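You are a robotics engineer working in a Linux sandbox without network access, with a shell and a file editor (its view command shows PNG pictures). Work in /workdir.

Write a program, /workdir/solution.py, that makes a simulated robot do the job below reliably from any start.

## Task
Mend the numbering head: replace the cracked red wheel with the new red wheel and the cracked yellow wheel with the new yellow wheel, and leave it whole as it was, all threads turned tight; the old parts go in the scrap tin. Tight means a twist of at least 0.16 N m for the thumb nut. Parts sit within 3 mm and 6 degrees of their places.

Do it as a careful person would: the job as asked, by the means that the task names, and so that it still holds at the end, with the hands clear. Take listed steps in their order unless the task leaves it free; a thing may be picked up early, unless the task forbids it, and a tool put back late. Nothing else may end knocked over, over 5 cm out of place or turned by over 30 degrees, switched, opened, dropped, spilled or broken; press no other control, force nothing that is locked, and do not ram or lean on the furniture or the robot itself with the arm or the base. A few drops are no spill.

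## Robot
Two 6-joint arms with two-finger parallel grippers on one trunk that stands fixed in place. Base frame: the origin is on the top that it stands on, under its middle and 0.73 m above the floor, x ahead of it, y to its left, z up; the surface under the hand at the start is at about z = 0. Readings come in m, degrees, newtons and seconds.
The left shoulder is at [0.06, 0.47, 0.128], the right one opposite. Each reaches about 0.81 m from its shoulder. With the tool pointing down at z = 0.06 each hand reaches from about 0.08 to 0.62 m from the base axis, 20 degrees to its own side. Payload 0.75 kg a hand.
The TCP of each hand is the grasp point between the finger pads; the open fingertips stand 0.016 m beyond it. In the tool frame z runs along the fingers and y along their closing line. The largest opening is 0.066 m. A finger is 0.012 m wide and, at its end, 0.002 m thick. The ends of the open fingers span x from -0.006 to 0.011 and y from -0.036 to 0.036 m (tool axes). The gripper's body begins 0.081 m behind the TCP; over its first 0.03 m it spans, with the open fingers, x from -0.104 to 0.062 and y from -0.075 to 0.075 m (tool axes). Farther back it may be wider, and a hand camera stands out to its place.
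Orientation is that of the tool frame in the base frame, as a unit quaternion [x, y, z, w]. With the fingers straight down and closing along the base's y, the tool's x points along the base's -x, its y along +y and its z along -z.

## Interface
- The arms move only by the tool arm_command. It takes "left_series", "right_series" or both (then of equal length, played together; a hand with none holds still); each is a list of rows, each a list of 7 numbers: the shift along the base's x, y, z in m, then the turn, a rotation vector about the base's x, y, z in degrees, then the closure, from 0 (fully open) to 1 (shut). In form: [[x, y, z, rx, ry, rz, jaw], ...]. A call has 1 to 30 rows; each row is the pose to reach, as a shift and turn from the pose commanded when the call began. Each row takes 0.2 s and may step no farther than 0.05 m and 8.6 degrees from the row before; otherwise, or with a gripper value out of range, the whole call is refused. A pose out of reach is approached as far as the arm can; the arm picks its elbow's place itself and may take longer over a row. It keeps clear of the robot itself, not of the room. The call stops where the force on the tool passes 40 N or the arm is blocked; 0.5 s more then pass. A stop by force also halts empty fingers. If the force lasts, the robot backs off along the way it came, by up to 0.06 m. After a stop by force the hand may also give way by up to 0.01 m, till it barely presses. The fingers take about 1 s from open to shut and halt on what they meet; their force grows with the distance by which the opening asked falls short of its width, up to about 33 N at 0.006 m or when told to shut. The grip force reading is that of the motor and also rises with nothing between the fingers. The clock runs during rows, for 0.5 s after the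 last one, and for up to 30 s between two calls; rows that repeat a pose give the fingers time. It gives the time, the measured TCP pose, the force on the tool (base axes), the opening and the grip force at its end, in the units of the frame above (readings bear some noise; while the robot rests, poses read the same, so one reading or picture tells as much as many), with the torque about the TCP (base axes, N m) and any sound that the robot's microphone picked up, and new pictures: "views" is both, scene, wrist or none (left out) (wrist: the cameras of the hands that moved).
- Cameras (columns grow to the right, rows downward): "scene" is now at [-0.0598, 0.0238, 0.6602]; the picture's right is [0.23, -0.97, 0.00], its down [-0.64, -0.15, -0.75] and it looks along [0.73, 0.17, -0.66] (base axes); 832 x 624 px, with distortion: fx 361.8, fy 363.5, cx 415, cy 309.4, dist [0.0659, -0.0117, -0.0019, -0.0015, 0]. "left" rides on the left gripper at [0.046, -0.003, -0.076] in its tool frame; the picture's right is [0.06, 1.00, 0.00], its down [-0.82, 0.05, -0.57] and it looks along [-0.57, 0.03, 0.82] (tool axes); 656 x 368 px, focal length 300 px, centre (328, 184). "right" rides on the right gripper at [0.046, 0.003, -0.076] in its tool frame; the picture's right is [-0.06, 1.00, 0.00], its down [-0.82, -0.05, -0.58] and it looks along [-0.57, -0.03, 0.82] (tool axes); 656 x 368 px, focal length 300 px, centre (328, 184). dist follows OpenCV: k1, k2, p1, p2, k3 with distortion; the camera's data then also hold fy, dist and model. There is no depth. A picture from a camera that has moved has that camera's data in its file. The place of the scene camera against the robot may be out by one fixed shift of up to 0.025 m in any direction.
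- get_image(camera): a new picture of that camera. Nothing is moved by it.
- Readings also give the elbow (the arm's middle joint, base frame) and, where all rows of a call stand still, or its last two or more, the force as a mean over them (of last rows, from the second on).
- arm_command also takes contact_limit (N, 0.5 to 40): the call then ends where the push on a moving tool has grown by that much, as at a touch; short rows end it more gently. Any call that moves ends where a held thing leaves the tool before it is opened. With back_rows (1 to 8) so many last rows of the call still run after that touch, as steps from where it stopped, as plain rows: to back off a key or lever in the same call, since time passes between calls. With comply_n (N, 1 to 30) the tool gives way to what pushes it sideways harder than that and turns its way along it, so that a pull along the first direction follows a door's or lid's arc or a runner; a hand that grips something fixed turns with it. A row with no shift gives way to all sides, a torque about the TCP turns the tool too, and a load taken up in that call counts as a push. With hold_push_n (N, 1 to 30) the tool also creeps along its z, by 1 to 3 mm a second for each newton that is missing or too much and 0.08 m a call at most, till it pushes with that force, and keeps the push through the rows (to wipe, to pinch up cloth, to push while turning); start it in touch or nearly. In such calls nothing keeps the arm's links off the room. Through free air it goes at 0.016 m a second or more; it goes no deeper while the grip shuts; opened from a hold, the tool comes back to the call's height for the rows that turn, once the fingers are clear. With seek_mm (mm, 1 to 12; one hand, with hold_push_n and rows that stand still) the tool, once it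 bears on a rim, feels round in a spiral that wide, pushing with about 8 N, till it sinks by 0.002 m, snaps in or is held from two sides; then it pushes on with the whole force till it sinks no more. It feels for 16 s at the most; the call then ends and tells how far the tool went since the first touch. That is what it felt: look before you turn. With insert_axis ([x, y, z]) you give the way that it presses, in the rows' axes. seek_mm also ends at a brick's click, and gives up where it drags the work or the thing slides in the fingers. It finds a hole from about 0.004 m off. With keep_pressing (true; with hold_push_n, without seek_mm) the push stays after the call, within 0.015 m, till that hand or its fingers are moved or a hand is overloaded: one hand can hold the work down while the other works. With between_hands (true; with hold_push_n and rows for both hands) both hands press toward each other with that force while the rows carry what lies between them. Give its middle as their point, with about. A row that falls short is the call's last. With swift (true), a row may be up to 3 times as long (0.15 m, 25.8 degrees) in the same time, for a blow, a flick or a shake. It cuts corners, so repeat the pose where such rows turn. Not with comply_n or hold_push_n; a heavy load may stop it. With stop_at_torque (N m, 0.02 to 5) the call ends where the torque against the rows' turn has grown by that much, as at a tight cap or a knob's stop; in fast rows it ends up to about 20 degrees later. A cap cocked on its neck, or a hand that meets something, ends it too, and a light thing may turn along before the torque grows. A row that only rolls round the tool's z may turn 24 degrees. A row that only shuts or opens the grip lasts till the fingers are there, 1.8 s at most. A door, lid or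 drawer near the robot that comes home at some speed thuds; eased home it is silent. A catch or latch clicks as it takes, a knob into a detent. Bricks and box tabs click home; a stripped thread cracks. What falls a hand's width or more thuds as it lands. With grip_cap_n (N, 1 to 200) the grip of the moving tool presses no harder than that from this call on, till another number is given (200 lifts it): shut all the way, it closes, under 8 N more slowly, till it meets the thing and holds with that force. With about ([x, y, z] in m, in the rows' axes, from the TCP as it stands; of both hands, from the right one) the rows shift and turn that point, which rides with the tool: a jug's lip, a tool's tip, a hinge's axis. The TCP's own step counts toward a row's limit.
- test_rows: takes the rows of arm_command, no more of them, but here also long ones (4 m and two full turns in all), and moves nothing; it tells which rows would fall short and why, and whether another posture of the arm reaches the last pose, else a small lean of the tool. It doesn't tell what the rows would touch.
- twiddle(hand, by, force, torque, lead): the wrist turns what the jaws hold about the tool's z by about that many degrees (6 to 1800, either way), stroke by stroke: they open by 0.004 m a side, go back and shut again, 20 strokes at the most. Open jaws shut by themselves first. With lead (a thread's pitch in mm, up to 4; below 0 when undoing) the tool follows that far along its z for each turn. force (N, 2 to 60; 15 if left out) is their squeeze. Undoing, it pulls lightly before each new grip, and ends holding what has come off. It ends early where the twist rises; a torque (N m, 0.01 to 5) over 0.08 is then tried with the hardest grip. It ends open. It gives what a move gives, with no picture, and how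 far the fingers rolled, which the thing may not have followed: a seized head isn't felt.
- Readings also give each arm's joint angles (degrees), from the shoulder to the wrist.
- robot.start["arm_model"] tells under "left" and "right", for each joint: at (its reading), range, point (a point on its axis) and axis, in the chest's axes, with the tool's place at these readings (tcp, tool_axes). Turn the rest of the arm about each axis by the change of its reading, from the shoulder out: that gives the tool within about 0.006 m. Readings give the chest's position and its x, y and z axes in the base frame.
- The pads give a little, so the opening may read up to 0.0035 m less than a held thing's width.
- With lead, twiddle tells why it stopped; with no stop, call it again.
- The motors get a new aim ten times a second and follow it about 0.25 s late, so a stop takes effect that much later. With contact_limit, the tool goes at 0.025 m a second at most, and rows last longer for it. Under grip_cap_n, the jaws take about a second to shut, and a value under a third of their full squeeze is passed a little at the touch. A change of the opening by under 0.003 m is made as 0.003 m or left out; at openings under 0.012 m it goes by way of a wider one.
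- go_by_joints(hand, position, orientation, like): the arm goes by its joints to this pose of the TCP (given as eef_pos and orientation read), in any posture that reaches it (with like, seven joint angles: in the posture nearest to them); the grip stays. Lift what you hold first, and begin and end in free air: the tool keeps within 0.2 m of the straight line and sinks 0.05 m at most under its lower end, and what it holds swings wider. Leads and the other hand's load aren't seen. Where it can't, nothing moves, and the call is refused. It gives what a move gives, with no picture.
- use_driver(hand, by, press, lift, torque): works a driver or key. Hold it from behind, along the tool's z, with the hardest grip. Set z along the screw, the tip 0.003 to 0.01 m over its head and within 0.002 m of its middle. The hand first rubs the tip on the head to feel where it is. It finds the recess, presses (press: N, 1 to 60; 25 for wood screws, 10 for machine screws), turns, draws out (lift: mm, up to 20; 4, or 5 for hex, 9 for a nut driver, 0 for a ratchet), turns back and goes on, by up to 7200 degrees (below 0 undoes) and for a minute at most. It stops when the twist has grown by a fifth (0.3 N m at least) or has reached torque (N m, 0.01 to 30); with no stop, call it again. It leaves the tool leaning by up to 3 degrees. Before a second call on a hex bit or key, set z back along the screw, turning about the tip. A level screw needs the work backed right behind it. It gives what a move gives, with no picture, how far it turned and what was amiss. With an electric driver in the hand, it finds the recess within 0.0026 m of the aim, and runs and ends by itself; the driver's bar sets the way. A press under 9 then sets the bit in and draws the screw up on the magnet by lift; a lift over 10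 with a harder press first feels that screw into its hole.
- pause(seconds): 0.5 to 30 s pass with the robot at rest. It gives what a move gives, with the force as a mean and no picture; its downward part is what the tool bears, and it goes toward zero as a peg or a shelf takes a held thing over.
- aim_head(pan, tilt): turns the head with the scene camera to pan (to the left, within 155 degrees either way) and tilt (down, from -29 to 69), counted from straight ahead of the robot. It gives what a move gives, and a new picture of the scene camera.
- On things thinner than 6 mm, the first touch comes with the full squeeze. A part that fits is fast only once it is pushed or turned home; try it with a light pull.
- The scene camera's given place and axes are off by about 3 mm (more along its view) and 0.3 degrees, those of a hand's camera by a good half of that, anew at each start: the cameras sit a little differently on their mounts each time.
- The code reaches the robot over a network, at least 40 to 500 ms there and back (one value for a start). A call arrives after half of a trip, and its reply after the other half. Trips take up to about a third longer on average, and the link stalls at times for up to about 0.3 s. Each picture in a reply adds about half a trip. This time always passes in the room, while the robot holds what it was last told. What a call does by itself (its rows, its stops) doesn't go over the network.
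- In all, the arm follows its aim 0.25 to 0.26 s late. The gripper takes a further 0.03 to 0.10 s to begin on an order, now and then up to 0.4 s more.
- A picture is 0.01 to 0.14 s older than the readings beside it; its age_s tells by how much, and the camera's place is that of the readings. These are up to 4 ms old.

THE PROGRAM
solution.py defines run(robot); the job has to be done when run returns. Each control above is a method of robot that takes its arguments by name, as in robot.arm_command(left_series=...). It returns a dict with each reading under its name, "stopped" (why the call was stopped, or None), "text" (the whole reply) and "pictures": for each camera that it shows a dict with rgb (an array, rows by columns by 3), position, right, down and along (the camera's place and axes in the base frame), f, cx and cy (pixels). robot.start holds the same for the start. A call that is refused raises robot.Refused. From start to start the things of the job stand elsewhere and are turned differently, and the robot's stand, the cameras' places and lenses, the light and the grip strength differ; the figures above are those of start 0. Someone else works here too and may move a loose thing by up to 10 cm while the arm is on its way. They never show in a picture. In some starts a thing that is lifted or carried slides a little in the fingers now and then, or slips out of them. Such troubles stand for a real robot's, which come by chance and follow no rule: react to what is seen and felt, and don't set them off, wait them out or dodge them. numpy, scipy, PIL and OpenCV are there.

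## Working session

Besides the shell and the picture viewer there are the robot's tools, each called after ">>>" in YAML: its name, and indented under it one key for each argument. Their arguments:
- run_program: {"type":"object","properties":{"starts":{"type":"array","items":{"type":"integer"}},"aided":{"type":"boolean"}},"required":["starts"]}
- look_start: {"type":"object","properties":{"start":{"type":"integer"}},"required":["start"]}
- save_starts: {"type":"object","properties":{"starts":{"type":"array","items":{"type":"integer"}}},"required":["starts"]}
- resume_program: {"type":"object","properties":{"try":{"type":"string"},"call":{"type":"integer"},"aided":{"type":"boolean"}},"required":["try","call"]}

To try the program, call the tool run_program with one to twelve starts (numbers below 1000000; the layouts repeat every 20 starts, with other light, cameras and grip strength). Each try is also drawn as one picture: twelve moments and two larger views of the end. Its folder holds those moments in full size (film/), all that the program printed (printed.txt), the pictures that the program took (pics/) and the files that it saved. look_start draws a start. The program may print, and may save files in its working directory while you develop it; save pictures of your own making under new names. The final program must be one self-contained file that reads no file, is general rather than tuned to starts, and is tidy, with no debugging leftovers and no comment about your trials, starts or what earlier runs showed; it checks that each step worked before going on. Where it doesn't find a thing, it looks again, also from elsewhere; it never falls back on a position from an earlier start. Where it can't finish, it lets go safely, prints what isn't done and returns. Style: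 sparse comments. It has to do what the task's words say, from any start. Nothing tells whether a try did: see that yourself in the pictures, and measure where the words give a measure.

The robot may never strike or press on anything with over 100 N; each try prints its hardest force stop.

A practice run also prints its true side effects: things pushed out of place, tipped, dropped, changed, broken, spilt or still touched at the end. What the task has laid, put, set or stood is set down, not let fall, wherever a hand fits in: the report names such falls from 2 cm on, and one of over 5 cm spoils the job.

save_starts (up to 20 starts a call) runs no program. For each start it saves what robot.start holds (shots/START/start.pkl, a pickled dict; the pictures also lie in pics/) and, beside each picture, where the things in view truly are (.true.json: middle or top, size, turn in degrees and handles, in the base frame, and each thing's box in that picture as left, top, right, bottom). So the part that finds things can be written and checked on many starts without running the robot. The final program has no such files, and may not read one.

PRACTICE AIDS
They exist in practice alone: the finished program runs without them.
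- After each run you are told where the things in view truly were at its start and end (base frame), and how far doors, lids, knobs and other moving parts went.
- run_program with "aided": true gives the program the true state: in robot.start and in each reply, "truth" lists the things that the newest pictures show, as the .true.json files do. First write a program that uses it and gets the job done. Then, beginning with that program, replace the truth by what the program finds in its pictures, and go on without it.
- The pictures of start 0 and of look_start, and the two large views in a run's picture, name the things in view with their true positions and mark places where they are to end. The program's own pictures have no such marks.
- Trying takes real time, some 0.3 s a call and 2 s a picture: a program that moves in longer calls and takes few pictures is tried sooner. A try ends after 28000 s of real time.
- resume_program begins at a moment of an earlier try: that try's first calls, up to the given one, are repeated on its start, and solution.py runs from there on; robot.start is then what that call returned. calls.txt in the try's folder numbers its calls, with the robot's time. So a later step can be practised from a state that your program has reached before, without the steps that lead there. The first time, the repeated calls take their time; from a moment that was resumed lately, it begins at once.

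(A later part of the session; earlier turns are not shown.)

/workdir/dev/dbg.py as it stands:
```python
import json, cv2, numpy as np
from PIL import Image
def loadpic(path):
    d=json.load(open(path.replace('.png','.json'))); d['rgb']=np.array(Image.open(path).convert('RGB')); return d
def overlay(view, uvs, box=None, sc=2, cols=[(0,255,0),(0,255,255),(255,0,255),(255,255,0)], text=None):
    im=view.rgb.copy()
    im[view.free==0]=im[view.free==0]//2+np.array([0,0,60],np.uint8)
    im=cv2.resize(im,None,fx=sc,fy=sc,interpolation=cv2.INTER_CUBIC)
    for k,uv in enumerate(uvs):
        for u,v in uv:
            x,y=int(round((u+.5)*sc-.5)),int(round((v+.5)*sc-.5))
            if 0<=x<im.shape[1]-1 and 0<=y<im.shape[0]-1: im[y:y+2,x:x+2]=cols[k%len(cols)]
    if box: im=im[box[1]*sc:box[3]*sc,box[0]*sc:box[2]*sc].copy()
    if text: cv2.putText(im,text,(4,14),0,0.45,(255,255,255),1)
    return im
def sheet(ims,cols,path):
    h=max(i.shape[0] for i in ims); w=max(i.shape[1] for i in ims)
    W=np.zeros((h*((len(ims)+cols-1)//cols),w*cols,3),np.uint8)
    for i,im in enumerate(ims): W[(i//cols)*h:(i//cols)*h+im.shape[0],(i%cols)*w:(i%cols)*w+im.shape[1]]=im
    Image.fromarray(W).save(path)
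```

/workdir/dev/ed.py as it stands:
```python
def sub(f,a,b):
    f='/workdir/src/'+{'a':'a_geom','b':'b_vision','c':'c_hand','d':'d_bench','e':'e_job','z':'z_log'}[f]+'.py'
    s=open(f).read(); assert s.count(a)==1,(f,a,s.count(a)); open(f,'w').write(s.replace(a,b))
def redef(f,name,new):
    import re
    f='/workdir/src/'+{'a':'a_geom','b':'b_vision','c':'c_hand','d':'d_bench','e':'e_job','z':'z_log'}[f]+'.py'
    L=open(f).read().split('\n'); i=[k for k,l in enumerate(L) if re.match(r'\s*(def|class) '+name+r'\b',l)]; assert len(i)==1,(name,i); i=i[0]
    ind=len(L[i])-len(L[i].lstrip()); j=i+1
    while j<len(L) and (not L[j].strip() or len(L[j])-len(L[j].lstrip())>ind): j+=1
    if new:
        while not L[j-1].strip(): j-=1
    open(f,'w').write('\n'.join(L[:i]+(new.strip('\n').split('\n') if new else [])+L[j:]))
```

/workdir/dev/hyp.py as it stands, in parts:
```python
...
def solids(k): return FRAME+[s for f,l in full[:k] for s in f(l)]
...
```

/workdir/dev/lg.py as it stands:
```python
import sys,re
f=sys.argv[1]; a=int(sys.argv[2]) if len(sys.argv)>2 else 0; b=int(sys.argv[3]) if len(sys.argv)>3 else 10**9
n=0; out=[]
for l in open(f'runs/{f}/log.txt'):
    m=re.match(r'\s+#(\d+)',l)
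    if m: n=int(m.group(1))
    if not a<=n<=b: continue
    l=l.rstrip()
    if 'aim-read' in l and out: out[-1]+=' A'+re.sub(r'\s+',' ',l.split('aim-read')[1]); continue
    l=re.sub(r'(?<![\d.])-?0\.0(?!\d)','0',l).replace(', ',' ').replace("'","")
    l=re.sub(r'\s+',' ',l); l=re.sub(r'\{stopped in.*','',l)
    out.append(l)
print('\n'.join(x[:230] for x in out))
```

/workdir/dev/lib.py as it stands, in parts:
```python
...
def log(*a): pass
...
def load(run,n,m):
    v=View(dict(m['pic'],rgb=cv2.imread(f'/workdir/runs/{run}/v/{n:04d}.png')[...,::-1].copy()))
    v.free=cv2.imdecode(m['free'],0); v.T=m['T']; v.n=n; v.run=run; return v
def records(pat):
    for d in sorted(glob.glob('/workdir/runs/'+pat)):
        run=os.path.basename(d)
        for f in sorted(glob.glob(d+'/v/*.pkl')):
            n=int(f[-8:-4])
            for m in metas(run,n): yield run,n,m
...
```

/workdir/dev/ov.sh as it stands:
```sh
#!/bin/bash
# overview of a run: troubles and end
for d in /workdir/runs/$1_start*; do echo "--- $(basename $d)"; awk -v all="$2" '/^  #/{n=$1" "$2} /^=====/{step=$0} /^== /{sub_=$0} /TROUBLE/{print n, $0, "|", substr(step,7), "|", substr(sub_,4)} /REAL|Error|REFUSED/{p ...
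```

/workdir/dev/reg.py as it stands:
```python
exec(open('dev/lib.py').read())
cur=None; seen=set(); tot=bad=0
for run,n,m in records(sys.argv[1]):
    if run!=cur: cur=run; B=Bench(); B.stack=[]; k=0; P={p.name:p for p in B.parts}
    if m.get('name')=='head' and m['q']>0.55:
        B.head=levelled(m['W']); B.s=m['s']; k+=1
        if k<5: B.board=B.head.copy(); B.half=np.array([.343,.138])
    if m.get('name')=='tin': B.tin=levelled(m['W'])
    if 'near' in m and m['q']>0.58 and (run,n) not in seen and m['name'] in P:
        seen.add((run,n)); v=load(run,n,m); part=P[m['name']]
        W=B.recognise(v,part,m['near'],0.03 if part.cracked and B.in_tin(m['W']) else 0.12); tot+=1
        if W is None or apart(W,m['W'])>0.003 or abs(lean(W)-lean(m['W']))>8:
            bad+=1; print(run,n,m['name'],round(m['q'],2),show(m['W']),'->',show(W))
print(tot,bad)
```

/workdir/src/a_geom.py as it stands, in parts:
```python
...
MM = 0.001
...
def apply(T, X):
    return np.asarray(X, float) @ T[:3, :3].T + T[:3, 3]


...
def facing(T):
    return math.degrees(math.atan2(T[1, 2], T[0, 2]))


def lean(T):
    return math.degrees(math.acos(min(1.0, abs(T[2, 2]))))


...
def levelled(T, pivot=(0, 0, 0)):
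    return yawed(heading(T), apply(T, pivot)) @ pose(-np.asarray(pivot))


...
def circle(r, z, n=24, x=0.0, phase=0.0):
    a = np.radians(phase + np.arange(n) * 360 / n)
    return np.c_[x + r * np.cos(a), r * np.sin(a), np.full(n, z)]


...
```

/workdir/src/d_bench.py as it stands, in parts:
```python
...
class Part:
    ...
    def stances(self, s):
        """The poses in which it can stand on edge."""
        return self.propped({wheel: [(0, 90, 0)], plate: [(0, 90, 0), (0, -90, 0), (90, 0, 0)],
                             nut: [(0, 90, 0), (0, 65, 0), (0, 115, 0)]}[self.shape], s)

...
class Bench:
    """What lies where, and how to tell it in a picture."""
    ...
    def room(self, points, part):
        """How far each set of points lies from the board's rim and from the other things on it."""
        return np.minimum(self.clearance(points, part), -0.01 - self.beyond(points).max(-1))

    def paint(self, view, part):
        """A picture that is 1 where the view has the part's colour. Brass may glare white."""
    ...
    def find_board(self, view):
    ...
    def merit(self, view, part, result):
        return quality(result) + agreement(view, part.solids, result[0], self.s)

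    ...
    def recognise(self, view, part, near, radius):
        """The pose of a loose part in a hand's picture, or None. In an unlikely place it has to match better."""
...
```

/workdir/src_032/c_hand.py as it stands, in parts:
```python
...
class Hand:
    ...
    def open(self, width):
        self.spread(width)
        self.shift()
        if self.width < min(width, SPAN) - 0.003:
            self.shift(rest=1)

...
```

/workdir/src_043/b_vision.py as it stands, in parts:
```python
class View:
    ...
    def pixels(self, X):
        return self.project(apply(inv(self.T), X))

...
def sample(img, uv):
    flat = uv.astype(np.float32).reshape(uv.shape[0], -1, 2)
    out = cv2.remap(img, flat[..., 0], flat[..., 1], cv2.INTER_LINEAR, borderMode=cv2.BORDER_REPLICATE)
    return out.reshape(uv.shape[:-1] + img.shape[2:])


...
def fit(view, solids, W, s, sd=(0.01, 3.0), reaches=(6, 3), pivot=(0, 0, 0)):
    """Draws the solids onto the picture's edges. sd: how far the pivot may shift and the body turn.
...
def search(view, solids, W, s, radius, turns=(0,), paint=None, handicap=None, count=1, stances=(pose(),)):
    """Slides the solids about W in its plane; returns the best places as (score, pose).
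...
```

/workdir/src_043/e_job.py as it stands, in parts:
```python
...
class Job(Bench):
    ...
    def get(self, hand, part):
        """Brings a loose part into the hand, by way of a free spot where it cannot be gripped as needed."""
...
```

```bash
cd /workdir && cat dev/t_fp.py; cat "/tmp/reg_03[.txt" | cut -c1-170 | tail -n 30
```

```text
exec(open('/workdir/dev/lib.py').read())
Q=[]; trace=lambda v,nm,so,W,s,q,**k: Q.append(q); cur=None; seen=set(); tot=0
for run,n,m in records(sys.argv[1]):
    if run!=cur: cur=run; B=Bench(); B.stack=[]; k=0; P={p.name:p for p in B.parts}
    if m.get('name')=='head' and m['q']>0.55:
        B.head=levelled(m['W']); B.s=m['s']; k+=1
        if k<5: B.board=B.head.copy(); B.half=np.array([.343,.138])
    if m.get('name')=='tin': B.tin=levelled(m['W'])
    if 'near' in m and n>int(sys.argv[2]) and n not in seen:
        seen.add(n)
        for name in sys.argv[3:]:
          for e in (False,True):
            part=P[name]; part.on_edge=e; v=load(run,n,m); W=B.recognise(v,part,m['near'],0.12); tot+=1
            if W is not None: print(n,e,show(W)[:3],round(lean(W)),"q%.2f m%.2f"%(Q[-1],B.merit(v,part,(W,Q[-1]))))
print(tot)
```

```bash
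cd /workdir && cat > dev/t_fp2.py <<'EOF'
exec(open('/workdir/dev/lib.py').read())
Q=[]; trace=lambda v,nm,so,W,s,q,**k: Q.append(q); seen=set(); tot=0; sc=0
B=Bench(); B.stack=B.stack[:5]; P={p.name:p for p in B.parts}
B.stack=[B.white,B.red,B.blue,B.yellow,B.plate]
for run,n,m in records(sys.argv[1]):
    if m.get('name')=='scene' and sc<2: B.find_board(load(run,n,m)); sc+=1
    if m.get('name')=='head' and m['q']>0.55: B.head=levelled(m['W'],[0,0,.1]); B.s=m['s']
    if m.get('name')=='tin': B.tin=levelled(m['W'])
    if str(m.get('name')).startswith('cracked') and m['q']>0.58: P[m['name']].at=m['W']
    if 'near' in m and n>int(sys.argv[2]) and n not in seen:
        seen.add(n); row=[]
        for e in (False,True):
            part=P[sys.argv[3]]; part.on_edge=e; v=load(run,n,m); W=B.recognise(v,part,m['near'],0.12); tot+=1
            row.append('-' if W is None else "%s l%d f%d q%.2f m%.2f"%((apply(W,part.middle*B.s)*1000).round(),lean(W),facing(W),Q[-1],B.merit(v,part,(W,Q[-1]))))
        print(n,' | '.join(row))
print(tot)
EOF
OMP_NUM_THREADS=1 python dev/t_fp2.py 043_start149 565 'thumb nut' | grep -v "^[0-9]* - | -$"; cat "/tmp/reg_03[.txt" | cut -c1-170 | tail -n 30
```

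```text
570 [329. 198.  22.] l62 f163 q0.86 m1.58 | [329. 198.  22.] l62 f163 q0.86 m1.59
572 [172. 222.  21.] l73 f-178 q0.70 m1.31 | -
577 [331. 198.  15.] l69 f165 q0.75 m1.24 | [331. 198.  13.] l69 f165 q0.76 m1.26
585 [331. 201.  15.] l61 f164 q0.82 m1.43 | [332. 201.  14.] l61 f164 q0.81 m1.44
587 [333. 198.  15.] l67 f165 q0.76 m1.36 | [334. 197.  14.] l67 f164 q0.79 m1.40
589 [331. 198.  13.] l69 f167 q0.82 m1.33 | [331. 198.  13.] l68 f166 q0.82 m1.35
595 - | [438. 210.  21.] l66 f0 q0.65 m1.22
600 [ 216. -121.   20.] l88 f-6 q0.66 m1.20 | -
602 - | [ 238. -222.   22.] l58 f-89 q0.72 m1.24
611 [333. 200.   7.] l70 f166 q0.79 m1.38 | [333. 200.   7.] l70 f166 q0.79 m1.37
613 [330. 198.  15.] l77 f164 q0.78 m1.35 | [331. 198.  13.] l77 f164 q0.80 m1.36
625 [334. 204.   8.] l67 f165 q0.64 m1.29 | [332. 203.  11.] l67 f164 q0.68 m1.32
627 - | [435. 195.  20.] l63 f-169 q0.70 m1.27
633 [334. 197.  14.] l66 f166 q0.78 m1.35 | [334. 197.  14.] l66 f166 q0.78 m1.35
635 [332. 198.  11.] l68 f166 q0.80 m1.32 | [332. 198.  11.] l69 f166 q0.82 m1.34
637 [330. 196.  16.] l71 f72 q0.81 m1.40 | [329. 196.  18.] l71 f72 q0.82 m1.39
639 [331. 198.  12.] l71 f166 q0.78 m1.28 | [331. 198.  14.] l72 f166 q0.78 m1.29
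650 [329. 200.  15.] l72 f165 q0.74 m1.37 | [333. 204.   4.] l71 f160 q0.78 m1.38
652 [332. 197.  12.] l71 f165 q0.82 m1.32 | [332. 198.  13.] l71 f165 q0.82 m1.35
656 [332. 198.  11.] l68 f166 q0.80 m1.32 | [332. 198.  11.] l68 f165 q0.80 m1.33
662 [331. 201.  16.] l61 f164 q0.80 m1.44 | [331. 201.  15.] l60 f164 q0.80 m1.45
664 - | [435. 187.  22.] l65 f9 q0.62 m1.21
670 [334. 197.  14.] l67 f164 q0.76 m1.32 | [334. 197.  14.] l67 f164 q0.74 m1.32
672 [333. 199.  10.] l68 f165 q0.82 m1.32 | [442.  74.  20.] l57 f2 q0.65 m1.20
674 [335. 193.  -1.] l0 f107 q0.68 m1.22 | [426. 353.  22.] l65 f12 q0.68 m1.26
676 [333. 197.   7.] l70 f165 q0.79 m1.24 | [333. 198.   8.] l70 f165 q0.80 m1.26
679 [ 216. -130.   16.] l87 f-1 q0.70 m1.22 | -
690 [332. 201.   6.] l70 f166 q0.80 m1.41 | [332. 201.   7.] l71 f166 q0.79 m1.42
698 [330. 198.  11.] l71 f166 q0.81 m1.38 | [330. 198.  13.] l71 f166 q0.80 m1.37
704 [330. 201.  15.] l61 f164 q0.78 m1.39 | [329. 201.  17.] l61 f164 q0.78 m1.38
706 - | [434. 203.  24.] l66 f8 q0.67 m1.30
708 [194. -11.  19.] l88 f3 q0.69 m1.33 | -
712 [332. 197.  16.] l66 f164 q0.75 m1.35 | [332. 197.  16.] l66 f163 q0.74 m1.33
714 [332. 198.  12.] l68 f165 q0.79 m1.29 | [427. 273.  20.] l57 f2 q0.66 m1.24
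716 [331. 198.  16.] l80 f161 q0.77 m1.36 | [425. 351.  22.] l64 f12 q0.68 m1.26
718 [330. 198.  13.] l72 f165 q0.78 m1.30 | [441.  93.  22.] l60 f1 q0.66 m1.20
723 - | [204. -60.  20.] l72 f179 q0.63 m1.20
732 [333. 201.   5.] l71 f165 q0.80 m1.38 | [436. 150.  20.] l56 f3 q0.67 m1.28
734 [331. 198.  16.] l71 f165 q0.77 m1.25 | [332. 198.  14.] l71 f166 q0.79 m1.28
746 [330. 196.  11.] l65 f165 q0.79 m1.34 | [330. 196.  11.] l65 f165 q0.79 m1.34
750 [329. 197.  13.] l66 f166 q0.77 m1.33 | [329. 197.  12.] l66 f166 q0.77 m1.32
756 [329. 199.  18.] l64 f164 q0.76 m1.41 | [329. 199.  18.] l64 f163 q0.76 m1.41
758 [330. 197.  12.] l65 f166 q0.79 m1.37 | [333. 195.  12.] l61 f-13 q0.77 m1.38
760 [329. 197.  11.] l66 f165 q0.78 m1.36 | [329. 197.  12.] l66 f166 q0.80 m1.38
136
035_start14 199 cracked yellow wheel 0.71 [171.4, 198.2, 31.3, 57.1, 0.9, 0.7] -> None
035_start14 203 cracked yellow wheel 0.7 [363.7, 365.1, 26.4, 19.4, 53.8, 70.1] -> None
035_start14 214 cracked yellow wheel 0.71 [152.5, 389.2, 32.2, 56.2, 10.8, 10.7] -> [350.0, 369.3, 18.5, 55.3, 15.0, 14.9]
035_start14 220 cracked yellow wheel 0.7 [211.7, -129.9, 28.9, -56.7, -8.2, -171.6] -> None
035_start14 229 cracked yellow wheel 0.78 [337.9, 77.7, 13.0, 7.2, 18.9, -11.6] -> None
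035_start14 320 cracked yellow wheel 0.71 [429.2, 319.1, 36.0, -57.0, 0.6, 178.8] -> [362.8, 379.3, 5.8, -0.3, -0.8, 30.1]
035_start14 323 cracked yellow wheel 0.62 [365.1, 87.2, -6.8, 1.3, 0.6, -158.6] -> None
035_start14 328 cracked yellow wheel 0.68 [185.5, 315.2, 33.8, -57.1, 4.4, 175.8] -> None
035_start14 350 cracked yellow wheel 0.61 [363.2, 79.0, 4.7, 0.3, 0.4, 27.9] -> None
035_start3 179 cracked yellow wheel 0.64 [296.8, 2.9, 2.5, -0.3, -0.2, 25.3] -> None
035_start3 183 cracked yellow wheel 0.63 [292.7, 4.6, 9.1, -0.2, -0.6, 24.8] -> None
035_start3 189 cracked yellow wheel 0.7 [363.9, -8.5, 30.8, -9.8, 56.2, 100.0] -> [352.3, -16.3, 50.2, -9.5, 56.5, 99.9]
035_start3 191 cracked yellow wheel 0.71 [456.2, 63.0, 25.1, 56.7, -4.1, -3.6] -> None
035_start3 212 cracked yellow wheel 0.73 [313.2, -38.0, 25.8, 42.3, 38.7, 42.5] -> None
035_start3 220 cracked yellow wheel 0.79 [301.1, -33.3, 33.8, 30.3, 48.6, 57.2] -> [304.5, -16.9, 50.4, -26.1, 51.0, 115.2]
035_start3 226 cracked yellow wheel 0.64 [354.0, -3.2, 7.0, 0.2, -0.2, 131.7] -> None
035_start3 254 cracked yellow wheel 0.82 [454.9, 63.2, 29.4, 56.7, -7.5, -7.4] -> None
035_start3 281 cracked yellow wheel 0.74 [302.0, -23.3, 25.5, -28.8, -49.4, -119.7] -> None
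035_start3 283 cracked yellow wheel 0.68 [318.4, -44.6, 23.0, 40.5, 40.5, 45.1] -> None
035_start3 289 cracked yellow wheel 0.69 [445.2, -187.3, 34.0, -57.1, 0.9, 179.6] -> None
035_start3 295 cracked yellow wheel 0.8 [407.8, -243.0, 29.4, -57.3, 1.9, 178.5] -> None
035_start3 297 cracked yellow wheel 0.6 [318.0, -31.9, 15.1, 0.0, 0.0, 130.2] -> None
035_start3 299 cracked yellow wheel 0.7 [231.9, -331.8, 19.9, -8.1, -56.6, -98.3] -> None
035_start3 324 cracked yellow wheel 0.71 [469.3, 52.1, 29.8, -56.7, 7.9, 171.7] -> None
035_start3 350 cracked yellow wheel 0.72 [269.8, -20.7, 30.1, 17.1, -54.5, -72.6] -> None
035_start3 353 cracked yellow wheel 0.72 [313.9, -42.2, 24.9, 19.5, -53.9, -69.6] -> [315.5, -34.7, 52.2, 18.6, -53.8, -72.3]
035_start3 361 cracked yellow wheel 0.73 [265.9, -43.3, 30.8, 0.8, 57.3, 89.7] -> None
035_start3 363 cracked yellow wheel 0.75 [316.0, -30.5, 33.6, 17.6, -54.5, -72.2] -> None
035_start3 369 cracked yellow wheel 0.79 [316.2, -46.0, 35.1, 17.9, -54.4, -71.9] -> [318.0, -41.7, 47.1, 18.2, -54.3, -71.7]
035_start3 371 cracked yellow wheel 0.76 [302.3, -29.5, 30.2, 12.8, -55.8, -76.9]
```

```bash
cd /workdir && pkill -f dev/reg.py; python - <<'EOF'
exec(open('dev/ed.py').read())
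redef('d','standing','''
    def standing(self, view, part, spot):
        """The fit of a part that stands on edge at a spot, or None. A wall or a rim may look much like it."""
        starts = [search(view, part.solids, spot, self.s, 0.025, range(a, a + 60, 15), stances=[stance])[0][1]
                  for a in range(0, 360, 60) for stance in part.stances(self.s)]
        W, q = max((fit(view, part.solids, start, self.s, (0.01, 5), (8, 4, 2, 2), [0, 0, 0.008]) for start in starts),
                   key=lambda result: self.merit(view, part, result))
        corners = apply(W, part.solids[0].points * self.s)
        if part.shape is plate:
            return (W, q) if q > 0.68 and self.room(corners, part) > 0.015 else None
        around = sample(self.paint(view, part), view.pixels(corners.mean(0) + circle(part.width * MM, 0)))
        log('  around', around.mean())
        return (W, q) if q > (0.74 if around.mean() > 0.2 else 0.6) else None
''')
EOF
OMP_NUM_THREADS=1 python dev/t_fp2.py 043_start149 565 'thumb nut' | grep -v "^[0-9]* - | -$" | awk '{ if ($0 !~ /^[0-9]+ \[3[23][0-9]\. (19|20)[0-9]\..* \| \[3[23][0-9]\. (19|20)[0-9]\./) print; else n++ } END {print n, "both right"}'
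```

```text
674 [335. 193.  -1.] l0 f107 q0.68 m1.22 | -
136
33 both right
```

```bash
cd /workdir && dev/ov.sh 043 | sed -n '/start150/,/start151/p'; python dev/lg.py 043_start150 139 175 | grep -v "^ held\|collar\|perch" | cut -c1-150; python dev/lg.py 043_start150 376 420 | grep -v "^ held\|collar\|perch" | cut -c1-150
```

```text
--- 043_start150
#662 874 REAL 2187.754 CPU 28.266 23:16:05
--- 043_start151
 #139 190 L (1r [0 0 4.0 0 0 0]) > p [309.1 73.2 126.0] z [3.3 1.7] y97.6 F [-2.0 3.4 6.5] T-0.08 w24.9/33 A [-1.23 -4.23 40.35] [-1.23 -0.51 0.14]
 #140 191 L (1r [0 0 4.0 0 0 0]) > p [309.1 73.1 126.1] z [3.3 1.7] y97.6 F [-0.8 1.8 -3.0] T-0.02 w24.9/33 A [-1.23 -4.13 44.25] [-1.23 -0.51 0.14]
 #141 192 L (1r [0 0 4.0 0 0 0]) > p [309.1 73.3 126.2] z [3.2 1.9] y97.6 F [1.3 -0.2 -9.0] T-0.02 w24.9/33 A [-1.23 -4.3 48.15] [-1.47 -0.61 0.13]
 #142 192 L (1r [0 0 -4.0 0 0 0]) > p [309.1 73.2 126.1] z [3.2 1.9] y97.6 F [-0.6 1.4 -4.4] T-0.04 w24.9/33 A [-1.23 -4.2 44.25] [-1.47 -0.61 0.13]
 #143 194 L (1r [0 0 0 0 0 0]) > p [308.6 73.3 126.1] z [3.0 1.8] y97.8 F [-1.0 2.0 -1.8] T-0.01 w38.9/0 A [-0.73 -4.3 44.25] [-1.36 -0.85 -0.03]
 #144 195 L (2r [0 0 52.2 0 0 0]) > p [309.1 71.7 167.9] z [2.5 2.7] y98.0 F [0 0.9 -1.3] T0.00 w38.9/0 A [-1.23 -2.7 54.62] [-2.22 -1.31 -0.22]
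== grasp thumb nut left [0 0 21.5 0 0 -122.5]
 #145 198 L (14r [0 0 0 20.7 2.5 -311.2]) > p [309.1 70.2 172.8] z [2.6 2.3] y146.5 F [-0.5 1.2 -0.5] T0.02 w38.9/0 A [-1.23 -1.2 49.72] [-1.83 -1.18 
 #146 199 L (1r [-0.3 2.1 -2.5 -0.5 -0.6 -0.5]) > p [310.4 70.3 171.0] z [3.5 1.6] y145.7 F [0.3 -1.5 -0.9] T0.00 w38.9/0 A [-2.87 0.8 48.98] [-1.58 -
 see 147 head q0.78 [309.8 71.7 4.7 -0.1 0.2 -91.3]
 head [309.4 72.2 4.7 0 0 -91.3] skew [-3.77 0.34 0.02]
 see 147 thumb nut q0.80 [309.8 71.2 105.1 0 -0.1 -92.8]
 on shaft thumb nut 105.347 -0.469 1.096
 #148 201 L (2r [-0.9 1.6 -25.1 0.1 0.1 0]) > p [309.5 71.6 148.9] z [3.6 1.4] y145.3 F [1.8 -2.4 0.5] T-0.02 w38.9/0 A [-2.83 1.08 45.97] [-1.32 -0.8
 see 149 head q0.77 [308.8 72.4 5.3 0.1 0 -91.5]
 head [309.0 72.4 5.3 0 0 -91.5] skew [-3.74 0.31 0.02]
 see 149 thumb nut q0.81 [309.4 71.4 105.6 0 -0.1 -104.7]
 on shaft thumb nut 105.231 -0.246 1.137
 #150 202 L (1r [-0.5 0.7 -19.8 0.2 0.2 0.4]) > p [309.1 72.1 136.8] z [3.7 1.2] y145.6 F [0.5 -0.9 0.9] T-0.04 w38.9/0 A [-2.89 1.28 38.26] [-0.89 -0
 #151 203 L (1r [-0.1 0.3 -8.3 0.4 0.3 0.2]) > p [308.4 72.8 129.4] z [3.6 1.2] y145.8 F [0.4 -0.6 0.5] T-0.02 w38.9/0 A [-2.31 0.85 37.35] [-0.41 -0.
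 #152 204 L (2r [0 0 0 0 0 0]) > p [307.7 72.3 128.5] z [3.4 1.2] y145.8 F [0.2 0 1.7] T-0.06 w25.2/33 {grip_cap_n: 40} A [-1.61 1.35 38.25] [-0.48 -0
 taken [-0.9 0 -22.9 -0.3 0 122.5]
 #153 206 L (8r [0 0 0 0 0 0]) > p [307.7 72.4 128.5] z [3.5 1.2] y145.8 F [-0.4 1.0 8.7] T0.01 w25.2/34 {hold_push_n: 7} A [-1.61 1.25 38.25] [-0.44 
 #154 210 L (14r [0 0 0 -20.9 -4.2 311.4]) > p [309.4 73.4 128.4] z [3.8 1.0] y97.2 F [1.7 1.0 5.3] T-0.06 w25.2/33 {hold_push_n: 7} A [-3.31 0.25 38.
 #155 211 L (1r [0 0 4.0 0 0 0]) > p [309.1 73.7 128.4] z [3.6 1.1] y98.0 F [0.8 -0.9 1.6] T0.00 w25.2/33 A [-3.01 -0.05 42.35] [-0.38 -0.27 0.14]
 #156 212 L (1r [0.1 -0.1 4.0 0 0 0]) > p [309.0 73.6 128.9] z [3.5 1.4] y97.9 F [1.2 -1.8 -2.4] T-0.01 w25.2/33 A [-2.81 -0.05 45.85] [-0.62 -0.37 0.
 #157 212 L (1r [0.1 -0.1 4.0 0 0 0]) > p [307.7 75.6 130.7] z [3.0 2.2] y98.0 F [-1.4 2.0 -0.6] T-0.04 w25.2/34 A [-1.38 -2.12 48.05] [-1.47 -0.83 0.
 #158 213 L (1r [0.6 -0.7 4.0 0 0 0]) > p [308.2 74.8 135.5] z [3.0 2.2] y98.0 F [-2.0 3.0 -0.8] T-0.01 w25.2/33 A [-1.31 -2.05 47.25] [-1.47 -0.83 0.
 #159 214 L (1r [0.4 -0.5 14.0 0 0 0]) > p [308.7 74.1 147.0] z [2.8 2.4] y98.1 F [0.1 3.2 -1.3] T-0.01 w25.2/34 A [-1.41 -1.82 49.75] [-1.62 -1. -0.0
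== put aside thumb nut
 #160 215 L (2r [0 0 31.3 0 0 0]) > p [309.2 73.4 176.3] z [2.8 2.7] y98.3 F [-1.2 1.0 -1.8] T0.01 w25.2/33 A [-1.91 -1.12 51.77] [-1.94 -1.03 -0.24]
 #161 217 L (3r [3.8 112.4 -6.0 -0.6 -0.2 -8.3]) > p [311.6 180.0 175.2] z [3.2 1.0] y90.2 F [2.4 -2.3 -0.1] T0.00 w25.2/33 A [-0.47 4.72 46.89] [-1.3
 see 162 held thumb nut q0.84 [311.6 177.9 151.8 -0.2 1.0 -147.4]
 bare 162 0 1.0
 #163 218 L (3r [-88.6 5.8 -4.9 1.2 0.2 -0.1]) > p [226.8 187.9 172.5] z [3.0 2.0] y89.4 F [1.0 -1.6 -0.3] T-0.05 w25.2/33 A [-4.23 2.67 44.7 ] [-1.14
 #164 220 L (4r [-3.2 -1.7 -98.5 -0.3 -0.3 0.5]) > p [222.9 191.1 81.4] z [3.8 1.2] y90.2 F [0.6 -0.4 0.3] T0.02 w25.2/33 A [-3.53 -2.28 37.3 ] [-0.65
 #165 221 L (1r [0.1 -4.5 -12.6 0.3 0.4 -0.1]) > p [223.2 185.2 67.4] z [3.9 1.3] y90.2 F [0.8 -0.2 1.2] T-0.01 w25.2/32 A [-3.71 -0.85 38.71] [-0.38 
 #166 222 L (2r [-0.1 0.5 -25.3 0.3 0.4 -0.1]) > p [221.3 185.5 43.0] z [3.2 1.6] y90.1 F [-0.1 0.9 0.7] T-0.07 w25.2/33 A [-1.95 -0.61 37.85] [-0.46 
 #167 224 L (8r [0 0 -30.0 0 0 0]) > p [221.4 184.3 28.9] z [3.2 1.5] y90.0 F [1.3 -2.6 2.7] T0.03 w25.2/33 {contact_limit: 5} stopped in row 6 (left 
 down 0.089 [221.2 182.7 5.4 0.3 -0.2 -147.6]
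 #168 225 L (1r [0 0 0 0 0 0]) > p [220.3 185.8 28.8] z [2.8 1.9] y89.9 F [0.3 -0.7 0.2] T0.01 w41.2/0 A [ 1.1 -1.5 0.1] [-0.71 -0.56 -0.09]
 #169 226 L (2r [0 0 48.0 0 0 0]) > p [217.9 190.4 71.0] z [2.3 3.0] y90.1 F [-0.8 0.5 -1.1] T0.02 w41.2/0 A [ 3.5 -6.1 5.9] [-1.84 -1.05 -0.3 ]
===== take off the end plate
== grasp end plate left [5.7 0 18.5 0 0 180.0]
 #170 227 L (4r [0 0 107.3 0 0 0]) > p [220.8 186.2 175.1] z [2.4 2.9] y90.2 F [-0.3 0 -2.2] T0.02 w62.3/0 A [ 0.6 -1.9 9.12] [-1.75 -0.96 -0.45]
 #171 229 L (4r [88.0 -119.5 -4.8 -1.3 -0.9 -1.8]) > p [304.8 64.6 178.3] z [3.6 1.1] y88.1 F [-1.5 2.2 -1.5] T0.04 w62.3/0 A [4.62 0.21 1.13] [-1.3 -
 see 172 head q0.81 [310.2 74.3 4.0 -0.6 -0.5 -91.3]
 head [308.7 72.8 3.9 0 0 -91.3] skew [-4.27 0.19 0.01]
 see 172 end plate q0.80 [308.7 73.0 85.1 0 -0.2 -91.2]
 on shaft end plate 85.182 0.112 0.131
 #173 230 L (3r [3.2 2.2 -53.9 0.8 -0.2 0.6]) > p [310.6 64.2 129.4] z [4.0 1.0] y88.0 F [1.1 0.7 0] T-0.02 w62.3/0 A [ 2.03 2.76 -3.86] [-0.43 -0.5 0
 #174 231 L (1r [-1.7 2.5 -7.4 0.9 0.2 0.7]) > p [310.6 68.4 120.7] z [4.1 2.0] y89.1 F [0.6 -1.5 0.8] T0.00 w62.3/0 A [ 0.32 1.05 -2.6 ] [-0.47 -0.12
 see 175 head q0.79 [309.0 72.9 4.6 0.1 -0.2 -92.1]
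 head [309.1 72.4 4.6 0 0 -92.1] skew [-4.31 0.04 0.01]
 see 175 end plate q0.80 [309.1 72.6 85.6 0.1 -0.6 -91.8]
 on shaft end plate 84.993 0.249 0.164
 #376 477 L (5r [72.0 174.2 -9.8 -3.2 -2.2 25.5]) > p [386.4 244.8 180.7] z [4.3 1.8] y95.8 F [1.7 -2.0 1.1] T0.02 w65.8/0 A [-6.05 3.06 -2.57] [-0.15
 places blue wheel [(0.84 [382.7 273.2]) (0.02 [406.8 290.9]) (0.01 [390.3 254.2]) (0.01 [416.9 268.1])]
 see 377 blue wheel q0.83 [382.5 273.3 5.1 0.4 -1.5 1.8]
 grip [0 0 162.0] room 0.017
 grip [0 0 -90.0] room 0.035
 grip [-11.5 15.9 126.0] room 0.035
 grip [18.6 6.1 -162.0] room 0.034
== grasp blue wheel left [0 0 19.5 0 0 162.0]
 #378 479 L (1r [-3.8 28.3 -10.9 1.8 2.3 -3.9]) > p [379.0 273.7 169.8] z [2.2 3.1] y91.9 F [2.4 -2.0 1.0] T0.04 w57.7/0 A [-2.47 2.46 -2.54] [ 0.12 0
 #379 480 L (4r [3.0 -0.5 -90.4 0.3 0.2 0]) > p [380.0 272.8 88.3] z [2.6 2.7] y91.5 F [-0.7 -0.2 0.9] T0.00 w57.7/0 A [ -0.42 2.86 -11.45] [0.85 0.63
 see 380 blue wheel q0.82 [379.0 271.4 7.1 0.1 -0.2 -71.9]
 #381 482 L (2r [-0.8 -1.2 -41.5 0.7 0.6 -1.1]) > p [381.5 274.2 44.2] z [2.2 3.4] y90.6 F [0 0.1 0.6] T0.04 w57.7/0 A [-2.74 0.23 -8.86] [ 0.84 0.79 
 #382 482 L (1r [-2.1 -2.4 0 0.1 0.3 -0.5]) > p [378.8 272.3 42.1] z [1.9 3.7] y90.2 F [-0.3 0.5 0.5] T-0.02 w57.7/0 A [-2.12 -0.3 -6.76] [ 0.62 0.7 -
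 see 383 blue wheel q0.75 [378.7 270.7 6.4 -0.2 0.4 -72.7]
 #384 484 L (1r [-0.1 -1.3 -14.4 -0.2 0 -0.8]) > p [379.3 269.3 29.9] z [2.1 3.6] y89.8 F [0.4 -0.5 0.4] T0.01 w57.7/0 A [-2.72 1.37 -8.97] [ 0.61 0.8
 #385 484 L (1r [-0.5 1.2 -2.8 -0.1 0.1 -0.4]) > p [379.0 269.3 27.5] z [2.1 3.6] y89.6 F [1.4 0 0.4] T0.03 w57.7/0 A [-2.95 2.59 -9.39] [ 0.56 0.91 -
 #386 485 L (1r [-0.3 1.2 -0.6 -0.1 0.1 -0.2]) > p [377.3 269.0 26.1] z [1.9 3.3] y88.6 F [0.2 -1.1 0.5] T0.03 w57.7/0 A [-1.52 4.11 -8.56] [ 0.74 0.7
 #387 486 L (1r [1.2 1.5 0 0.1 -0.2 0.6]) > p [377.4 269.6 26.1] z [1.9 3.3] y88.6 F [0.9 -1.3 0.8] T0.01 w57.7/0 A [-0.44 4.98 -8.56] [0.86 0.57 0.49
 #388 487 L (1r [1.1 1.0 0 0.1 -0.1 0.6]) > p [377.6 271.2 25.3] z [2.0 3.5] y89.1 F [0.6 0.2 1.6] T0.01 w57.7/0 A [ 0.45 4.35 -7.76] [0.76 0.52 0.6 ]
 #389 489 L (2r [0 0 0 0 0 0]) > p [378.1 271.8 25.4] z [2.0 3.6] y89.4 F [-0.2 -0.2 2.9] T0.00 w38.6/26 {grip_cap_n: 28} A [-0.05 3.75 -7.86] [0.68 0
 taken [-1.1 0 -19.0 0.1 0 -162.0]
== bring blue wheel
 #390 491 L (6r [0 0 152.4 0 0 0]) > p [374.8 274.4 165.7] z [0.7 4.6] y89.9 F [0.4 0.2 -2.5] T0.03 w38.6/26 A [3.25 1.15 4.27] [-0.29 -0.66 -0.26]
 #391 493 L (6r [-149.9 -167.6 4.1 -0.5 0.2 -21.5]) > p [229.5 109.7 175.7] z [2.9 2.9] y68.1 F [-1.2 2.4 -0.7] T-0.02 w38.6/26 A [-1.4 -1.71 -1.59] [
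 see 392 held blue wheel q0.73 [229.0 109.5 156.1 0.8 -0.9 -94.4]
 see 392 head q0.75 [307.2 67.3 4.9 0.1 0.2 -92.6]
 #393 494 L (3r [78.9 -36.5 -5.9 -0.9 -0.8 0.7]) > p [307.1 69.5 167.5] z [3.4 2.2] y69.0 F [-2.3 2.6 -1.2] T0.01 w38.6/26 A [-0.14 1.99 0.74] [ 0.03 
 #394 495 L (1r [1.1 3.1 -20.9 0.2 -0.1 -0.1]) > p [308.3 69.6 150.8] z [3.6 1.8] y68.8 F [0.3 -1.3 0.5] T0.03 w38.6/26 A [-0.27 5.03 -3.45] [ 0.6 0.1
 #395 496 L (1r [0.1 3.1 -5.0 0.5 0.2 0.1]) > p [307.7 73.2 142.1] z [3.3 2.4] y68.9 F [0.3 -1.1 -0.3] T0.04 w38.6/26 A [0.38 4.49 0.22] [ 0.49 0.07 -
 see 396 held blue wheel q0.76 [307.4 72.5 122.7 0.1 0 -93.5]
 #397 497 L (1r [0.6 0.1 -9.7 0 -0.1 -0.1]) > p [308.0 73.6 135.1] z [3.4 2.2] y68.7 F [-0.2 -1.5 0.4] T0.01 w38.6/26 A [ 0.65 4.19 -2.44] [ 0.77 0.01
 #398 498 L (1r [0.3 -0.2 -3.0 0.2 -0.1 0.1]) > p [308.4 73.8 134.6] z [3.5 2.1] y68.7 F [0.8 -0.5 0.3] T0.02 w38.6/26 A [ 0.57 3.76 -4.96] [1.04 0.11
 #399 499 L (1r [0 -0.4 -4.5 0.3 0.1 0.1]) > p [309.4 74.0 131.9] z [3.6 2.6] y68.7 F [0.1 -0.5 0.2] T0.03 w38.6/26 A [-0.45 3.16 -6.8 ] [0.84 0.28 0.
 #400 500 L (1r [-0.6 -0.4 -4.0 -0.1 0.1 0]) > p [309.3 74.3 128.0] z [3.6 2.6] y68.6 F [0.3 -0.6 -0.3] T-0.01 w38.6/26 A [-0.97 2.46 -6.9 ] [0.76 0.3
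 rel [-1.1 0.9 103.8 0.2 -0.2 -0.2] level 108.977 seat 58.0
 #401 501 L (1r [-0.6 -0.6 -4.0 -0.1 0.1 0.1]) > p [309.0 74.0 124.1] z [3.6 2.6] y68.5 F [0.7 -0.8 0.7] T-0.05 w38.6/26 A [-1.22 2.17 -7. ] [0.68 0.4
 rel [-0.8 0.6 99.9 0.2 -0.2 -0.3] level 104.883 seat 58.0
 #402 502 L (1r [0 0 -4.0 -0.1 0.1 0.2]) > p [308.7 74.0 119.3] z [3.4 2.6] y68.6 F [-0.5 -0.1 0.8] T-0.01 w38.6/25 A [-0.92 2.17 -6.2 ] [0.64 0.29 0.
 rel [-0.7 0.3 95.1 0.1 0.1 -0.2] level 99.845 seat 58.0
 #403 502 L (1r [0 0 -4.0 -0.1 0 0.1]) > p [308.4 73.7 116.3] z [3.4 2.6] y68.6 F [-0.4 0 1.5] T-0.01 w38.6/26 A [-0.62 2.47 -7.2 ] [0.57 0.25 0.59]
 rel [-0.4 0 92.1 0.1 0.1 -0.2] level 96.695 seat 58.0
 #404 503 L (1r [0 0 -4.0 -0.1 0 0.1]) > p [308.7 73.4 112.3] z [3.7 2.4] y69.0 F [-0.2 1.2 1.2] T-0.02 w38.6/26 A [-0.92 2.77 -7.2 ] [0.74 0.52 0.24]
 rel [-0.1 0.4 88.1 -0.1 -0.2 0.3] level 92.497 seat 58.0
 #405 504 L (1r [0 0 -4.0 0.1 0.1 -0.1]) > p [308.5 73.6 107.9] z [3.6 2.2] y69.1 F [0.7 -1.2 1.1] T-0.03 w38.6/26 A [-0.72 2.57 -6.8 ] [0.95 0.6 0.02
 rel [-0.2 0.2 83.7 -0.2 -0.2 0.4] level 87.88 seat 58.0
 #406 506 L (3r [0 0 -14.0 0.1 0.1 -0.2]) > p [308.7 73.3 94.0] z [3.4 2.3] y69.0 F [-0.4 -0.5 1.4] T-0.02 w38.6/26 A [-0.92 2.87 -6.9 ] [ 0.96 0.47 -
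 rel [0.1 0.3 69.8 -0.1 0 0.3] level 73.287 seat 58.0
 #407 507 L (3r [0 0 -14.0 0.1 0 -0.1]) > p [308.5 73.2 79.4] z [3.3 2.3] y69.0 F [-1.2 0.1 1.5] T0.02 w38.6/26 A [-0.72 2.97 -6.3 ] [ 1.1 0.35 -0.12]
 rel [0.2 0.1 55.2 -0.2 0.1 0.2] level 57.961 seat 58.0
 #408 508 L (1r [0 0 -2.0 0.1 -0.1 -0.1]) > p [308.5 73.6 79.4] z [3.4 2.5] y68.9 F [-1.1 0.1 2.3] T0.02 w38.6/26 A [-0.72 2.57 -8.3 ] [ 0.97 0.41 -0.
 rel [-0.3 0.1 55.2 0 0 0.1] level 57.957 seat 58.0
 #409 509 L (1r [0 0 -2.0 0 0 0]) > p [308.5 73.5 79.4] z [3.5 2.6] y68.9 F [-1.7 1.0 6.6] T0.00 w38.6/26 A [ -0.72 2.67 -10.3 ] [ 0.89 0.5 -0.17]
 rel [-0.2 0.1 55.2 0.1 -0.1 0.1] level 57.956 seat 58.0
 #410 510 L (1r [0 0 0 0 0 0]) > p [308.2 74.2 75.2] z [3.5 2.6] y68.7 F [0 -0.2 1.9] T-0.03 w57.7/0 A [-0.42 1.97 -6.1 ] [ 0.89 0.5 -0.01]
 #411 511 L (2r [0 0 43.0 0 0 0]) > p [307.1 77.6 103.5] z [2.4 4.6] y68.6 F [0.4 0.1 -0.6] T0.02 w57.7/0 A [ 0.68 -1.43 8.6 ] [-1.13 -0.61 -0. ]
 see 412 head q0.78 [308.1 72.6 5.0 0 -0.1 -93.5]
 head [308.2 72.5 5.0 0 0 -93.5] skew [-4.05 -0.19 -0. ]
 see 412 blue wheel q0.71 [308.2 72.3 60.4 0 -0.1 -93.1]
 on shaft blue wheel 58.236 0.455 0.192
===== put on the yellow wheel
 #413 512 L (3r [0 0 74.5 0 0 0]) > p [310.0 74.9 176.3] z [2.5 4.4] y68.9 F [-0.6 0.2 -0.9] T0.03 w65.8/0 A [-2.22 1.27 10.26] [-0.94 -0.47 -0.25]
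 #414 515 L (8r [47.8 299.1 -6.3 -4.2 -3.3 43.1]) > p [358.1 373.0 184.1] z [4.5 2.0] y112.1 F [2.8 -1.1 0.1] T-0.02 w65.8/0 A [-2.53 2.24 -3.88] [-0.
 places yellow wheel [(0.9 [349.6 404.8]) (0.1 [411.4 403.6]) (0.07 [435.9 376.5]) (0.05 [410.2 370.1])]
 see 415 yellow wheel q0.81 [349.9 405.3 7.3 0.1 0 -2.6]
 #416 517 L (3r [-8.2 -57.7 -14.1 2.9 4.6 -21.9]) > p [345.8 319.4 169.8] z [1.0 3.4] y90.5 F [-2.9 0 -1.5] T0.00 w65.8/0 A [ 1.55 -1.85 -3.72] [ 0.53
 #417 518 L (3r [4.1 -4.1 -87.5 0.3 -0.7 -0.5]) > p [354.6 310.8 87.2] z [2.2 3.2] y89.6 F [0.7 -0.4 0.3] T-0.01 w65.8/0 A [-3.16 2.66 -8.64] [ 1.05 0
 see 418 yellow wheel q0.82 [355.1 402.5 6.3 0.2 -0.2 -110.7]
 digits 0.845 0.231
 grip [0 0 18.0] room 0.004
 grip [0 0 18.0] room 0.004
 grip [-18.6 -6.1 -162.0] room 0.026
 grip [-18.6 -6.1 18.0] room 0.026
== grasp yellow wheel left [0 0 19.5 0 0 18.0]
 #419 520 L (4r [0 0 90.8 0 0 0]) > p [352.6 311.5 167.4] z [1.0 4.3] y90.1 F [0.4 -0.9 -1.0] T0.03 w57.7/0 A [-1.16 1.96 1.92] [-0.08 -0.49 -0.72]
 #420 522 L (8r [0 0 0 5.1 13.4 -182.1]) > p [351.1 312.6 173.5] z [-0.6 5.7] y-91.9 F [-0.9 0.3 -0.2] T0.02 w57.7/0 A [ 0.34 0.86 -4.18] [-1.48 -2.03
```

```bash
cd /workdir && python dev/lg.py 043_start150 420 445 | grep -v "^ held\|collar\|perch" | cut -c1-125; python dev/vs.py 1 2 - 043_start150 415 418 $(ls runs/043_start150/v | grep png | sed 's/.png//' | awk '$1>420' | head -2); python - <<'EOF'
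import json
for t in json.load(open('/workdir/shots/10/pics/000_scene.true.json'))['things']:
    print(t['name'], t.get('centre') or t.get('top'), t.get('size'), t.get('yaw'))
EOF
```

```text
 #420 522 L (8r [0 0 0 5.1 13.4 -182.1]) > p [351.1 312.6 173.5] z [-0.6 5.7] y-91.9 F [-0.9 0.3 -0.2] T0.02 w57.7/0 A [ 0.34
 #421 523 L (3r [-1.2 92.7 -3.5 -2.0 -2.3 -0.8]) > p [352.6 403.6 170.3] z [1.7 3.6] y-93.6 F [2.0 -0.5 -0.3] T0.03 w57.7/0 A
 #422 525 L (4r [-2.3 1.5 -88.8 0.3 0.7 0.9]) > p [348.8 404.6 87.3] z [1.6 3.5] y-93.2 F [0.5 -0.1 0.9] T0.01 w57.7/0 A [ -0
 see 423 yellow wheel q0.83 [346.3 403.3 10.1 -0.3 -0.3 -112.2]
 crack 0
 #424 526 L (2r [-2.2 -1.2 -37.7 0.4 0.8 -0.8]) > p [347.5 404.6 48.5] z [0.9 3.9] y-93.7 F [0.5 1.4 1.1] T-0.01 w57.7/0 A [-
 see 425 yellow wheel q0.81 [345.3 400.9 6.3 -0.1 1.4 -112.9]
 crack 0
 #426 528 L (1r [-1.9 -3.1 -20.6 0.1 0.2 -0.9]) > p [345.5 402.5 28.6] z [0.7 3.9] y-94.3 F [-0.1 -0.1 0.1] T0.01 w57.7/0 A [
 #427 528 L (1r [-0.2 -1.3 -1.7 0 0 -0.5]) > p [345.4 400.4 25.7] z [0.9 3.9] y-94.9 F [0.9 -0.5 1.3] T0.02 w57.7/0 A [-1.69 
 #428 530 L (2r [0 0 0 0 0 0]) > p [344.8 400.6 25.1] z [0.9 4.3] y-94.9 F [0.5 0.1 0.5] T0.00 w38.6/26 {grip_cap_n: 28} A [-
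 taken [-0.4 0 -18.8 -0.3 0 -18.0]
== put aside yellow wheel
 #429 532 L (6r [0 0 152.9 0 0 0]) > p [343.6 401.3 169.1] z [-0.8 4.5] y-95.2 F [0.5 0.5 -1.1] T0.01 w38.6/26 A [0.11 0.84 0
 #430 534 L (7r [96.7 -243.7 0.9 -0.5 0.2 -24.8]) > p [439.4 159.2 171.4] z [1.3 3.8] y-119.4 F [-3.1 1.5 -0.7] T0.01 w38.6/2
 see 431 held yellow wheel q0.80 [439.1 159.3 153.0 1.2 -0.3 -137.5]
 bare 431 0 0.938
 #432 536 L (3r [-77.0 43.4 -1.4 -0.6 -1.0 -0.6]) > p [367.3 197.8 168.0] z [2.0 3.4] y-120.5 F [2.2 -1.1 -0.7] T-0.02 w38.6/
 #433 537 L (4r [-4.2 4.1 -99.3 -0.2 -0.5 0.4]) > p [361.9 202.5 78.8] z [3.3 2.0] y-120.1 F [1.1 -0.3 0] T0.00 w38.6/26 A [-
 #434 538 L (2r [0.4 0.1 -41.1 0.9 0.7 0.1]) > p [361.4 204.0 38.0] z [2.9 2.8] y-120.1 F [-0.1 -0.8 0.1] T-0.03 w38.6/26 A [
 #435 540 L (8r [0 0 -30.0 0 0 0]) > p [360.1 205.6 24.6] z [2.7 3.1] y-120.1 F [-0.5 -0.4 0] T0.05 w38.6/26 {contact_limit: 
 down 1.082 [360.2 205.5 6.2 0 0.3 -138.1]
 #436 541 L (1r [0 0 0 0 0 0]) > p [359.0 206.5 24.7] z [2.4 3.4] y-120.1 F [-0.5 0.4 0.1] T-0.04 w54.8/0 A [ 1.1 -0.9 -0.1] 
 #437 542 L (2r [0 0 48.0 0 0 0]) > p [356.9 208.9 65.1] z [1.5 4.5] y-119.9 F [-1.1 0.7 -0.9] T-0.01 w54.8/0 A [ 3.2 -3.3 7.
 #438 544 L (4r [0 0 112.9 0 0 0]) > p [360.5 205.7 178.7] z [1.2 4.7] y-119.7 F [0.4 -0.1 -1.7] T0.02 w65.8/0 A [-0.4 -0.1 6
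 #439 545 L (1r [12.2 21.4 -8.7 -1.5 -1.3 -0.4]) > p [376.2 223.9 175.8] z [3.4 2.6] y-120.1 F [1.9 -2.1 0.5] T0.00 w65.8/0 A
 places yellow wheel [(0.91 [360.2 206.7]) (0.05 [418.9 221.4]) (0.05 [444.6 219.0]) (0.04 [417.7 183.5])]
 see 440 yellow wheel q0.82 [360.5 207.7 9.1 1.2 1.0 8.1]
 grip [0 0 18.0] room 0.035
 grip [0 0 18.0] room 0.035
 grip [18.6 6.1 18.0] room 0.03
 grip [-18.6 6.1 -18.0] room 0.026
== grasp yellow wheel left [0 0 19.5 0 0 18.0]
 #441 546 L (1r [-15.5 -16.1 -5.8 0.6 0.9 2.2]) > p [361.7 208.7 175.3] z [3.1 2.6] y-118.5 F [0.5 -0.6 -0.1] T-0.05 w57.7/0 
 #442 548 L (4r [-0.9 -0.7 -91.9 0.4 0.5 0.5]) > p [359.0 209.8 84.6] z [2.6 2.8] y-117.7 F [0.5 0.1 0.3] T-0.02 w57.7/0 A [-
 see 443 yellow wheel q0.81 [360.4 205.5 7.0 0.9 1.4 -136.8]
 crack 0
 #444 549 L (2r [1.3 -3.6 -38.1 0.4 0.1 -1.0]) > p [357.1 206.0 46.2] z [2.2 2.9] y-118.2 F [0.7 -0.1 0.8] T0.00 w57.7/0 A [ 
 #445 550 L (1r [2.9 -0.3 -1.7 0.2 -0.2 -0.5]) > p [358.1 206.6 42.8] z [2.3 3.3] y-118.6 F [0.1 -0.1 -0.1] T0.04 w57.7/0 A [
 see 446 yellow wheel q0.80 [359.8 205.3 5.6 -0.9 0.8 -136.7]
 crack 0
white wheel [0.307, 0.072, 0.041] [0.04, 0.042, 0.013] -87.0
red wheel [0.327, 0.188, 0.012] [0.04, 0.042, 0.013] -106.0
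blue wheel [0.307, 0.072, 0.067] [0.04, 0.042, 0.013] -87.0
yellow wheel [0.345, 0.4, 0.012] [0.04, 0.042, 0.013] -107.0
end plate [0.307, 0.064, 0.091] [0.061, 0.043, 0.009] -87.0
thumb nut [0.307, 0.072, 0.104] [0.026, 0.025, 0.014] -87.0
cracked red wheel [0.307, 0.072, 0.054] [0.04, 0.042, 0.013] -87.0
cracked yellow wheel [0.307, 0.072, 0.08] [0.04, 0.042, 0.013] -87.0
scrap tin [0.371, -0.134, 0.01] [0.122, 0.08] -87.0
postage printer print key [0.565, -0.401, 0.124] None None
numbering press knob [0.309, -0.624, 0.069] None None
service block [0.307, 0.072, 0.057] [0.113, 0.081, 0.102] -87.0
grey baize board [0.307, 0.072, 0.0] [0.696, 0.266, 0.012] -87.0
postage printer [0.578, -0.401, 0.057] [0.132, 0.175, 0.125] -87.0
numbering press [0.313, -0.623, 0.037] [0.152, 0.165, 0.086] -87.0
postcard bundle [0.612, -0.625, 0.049] [0.14, 0.09, 0.022] -106.0
```

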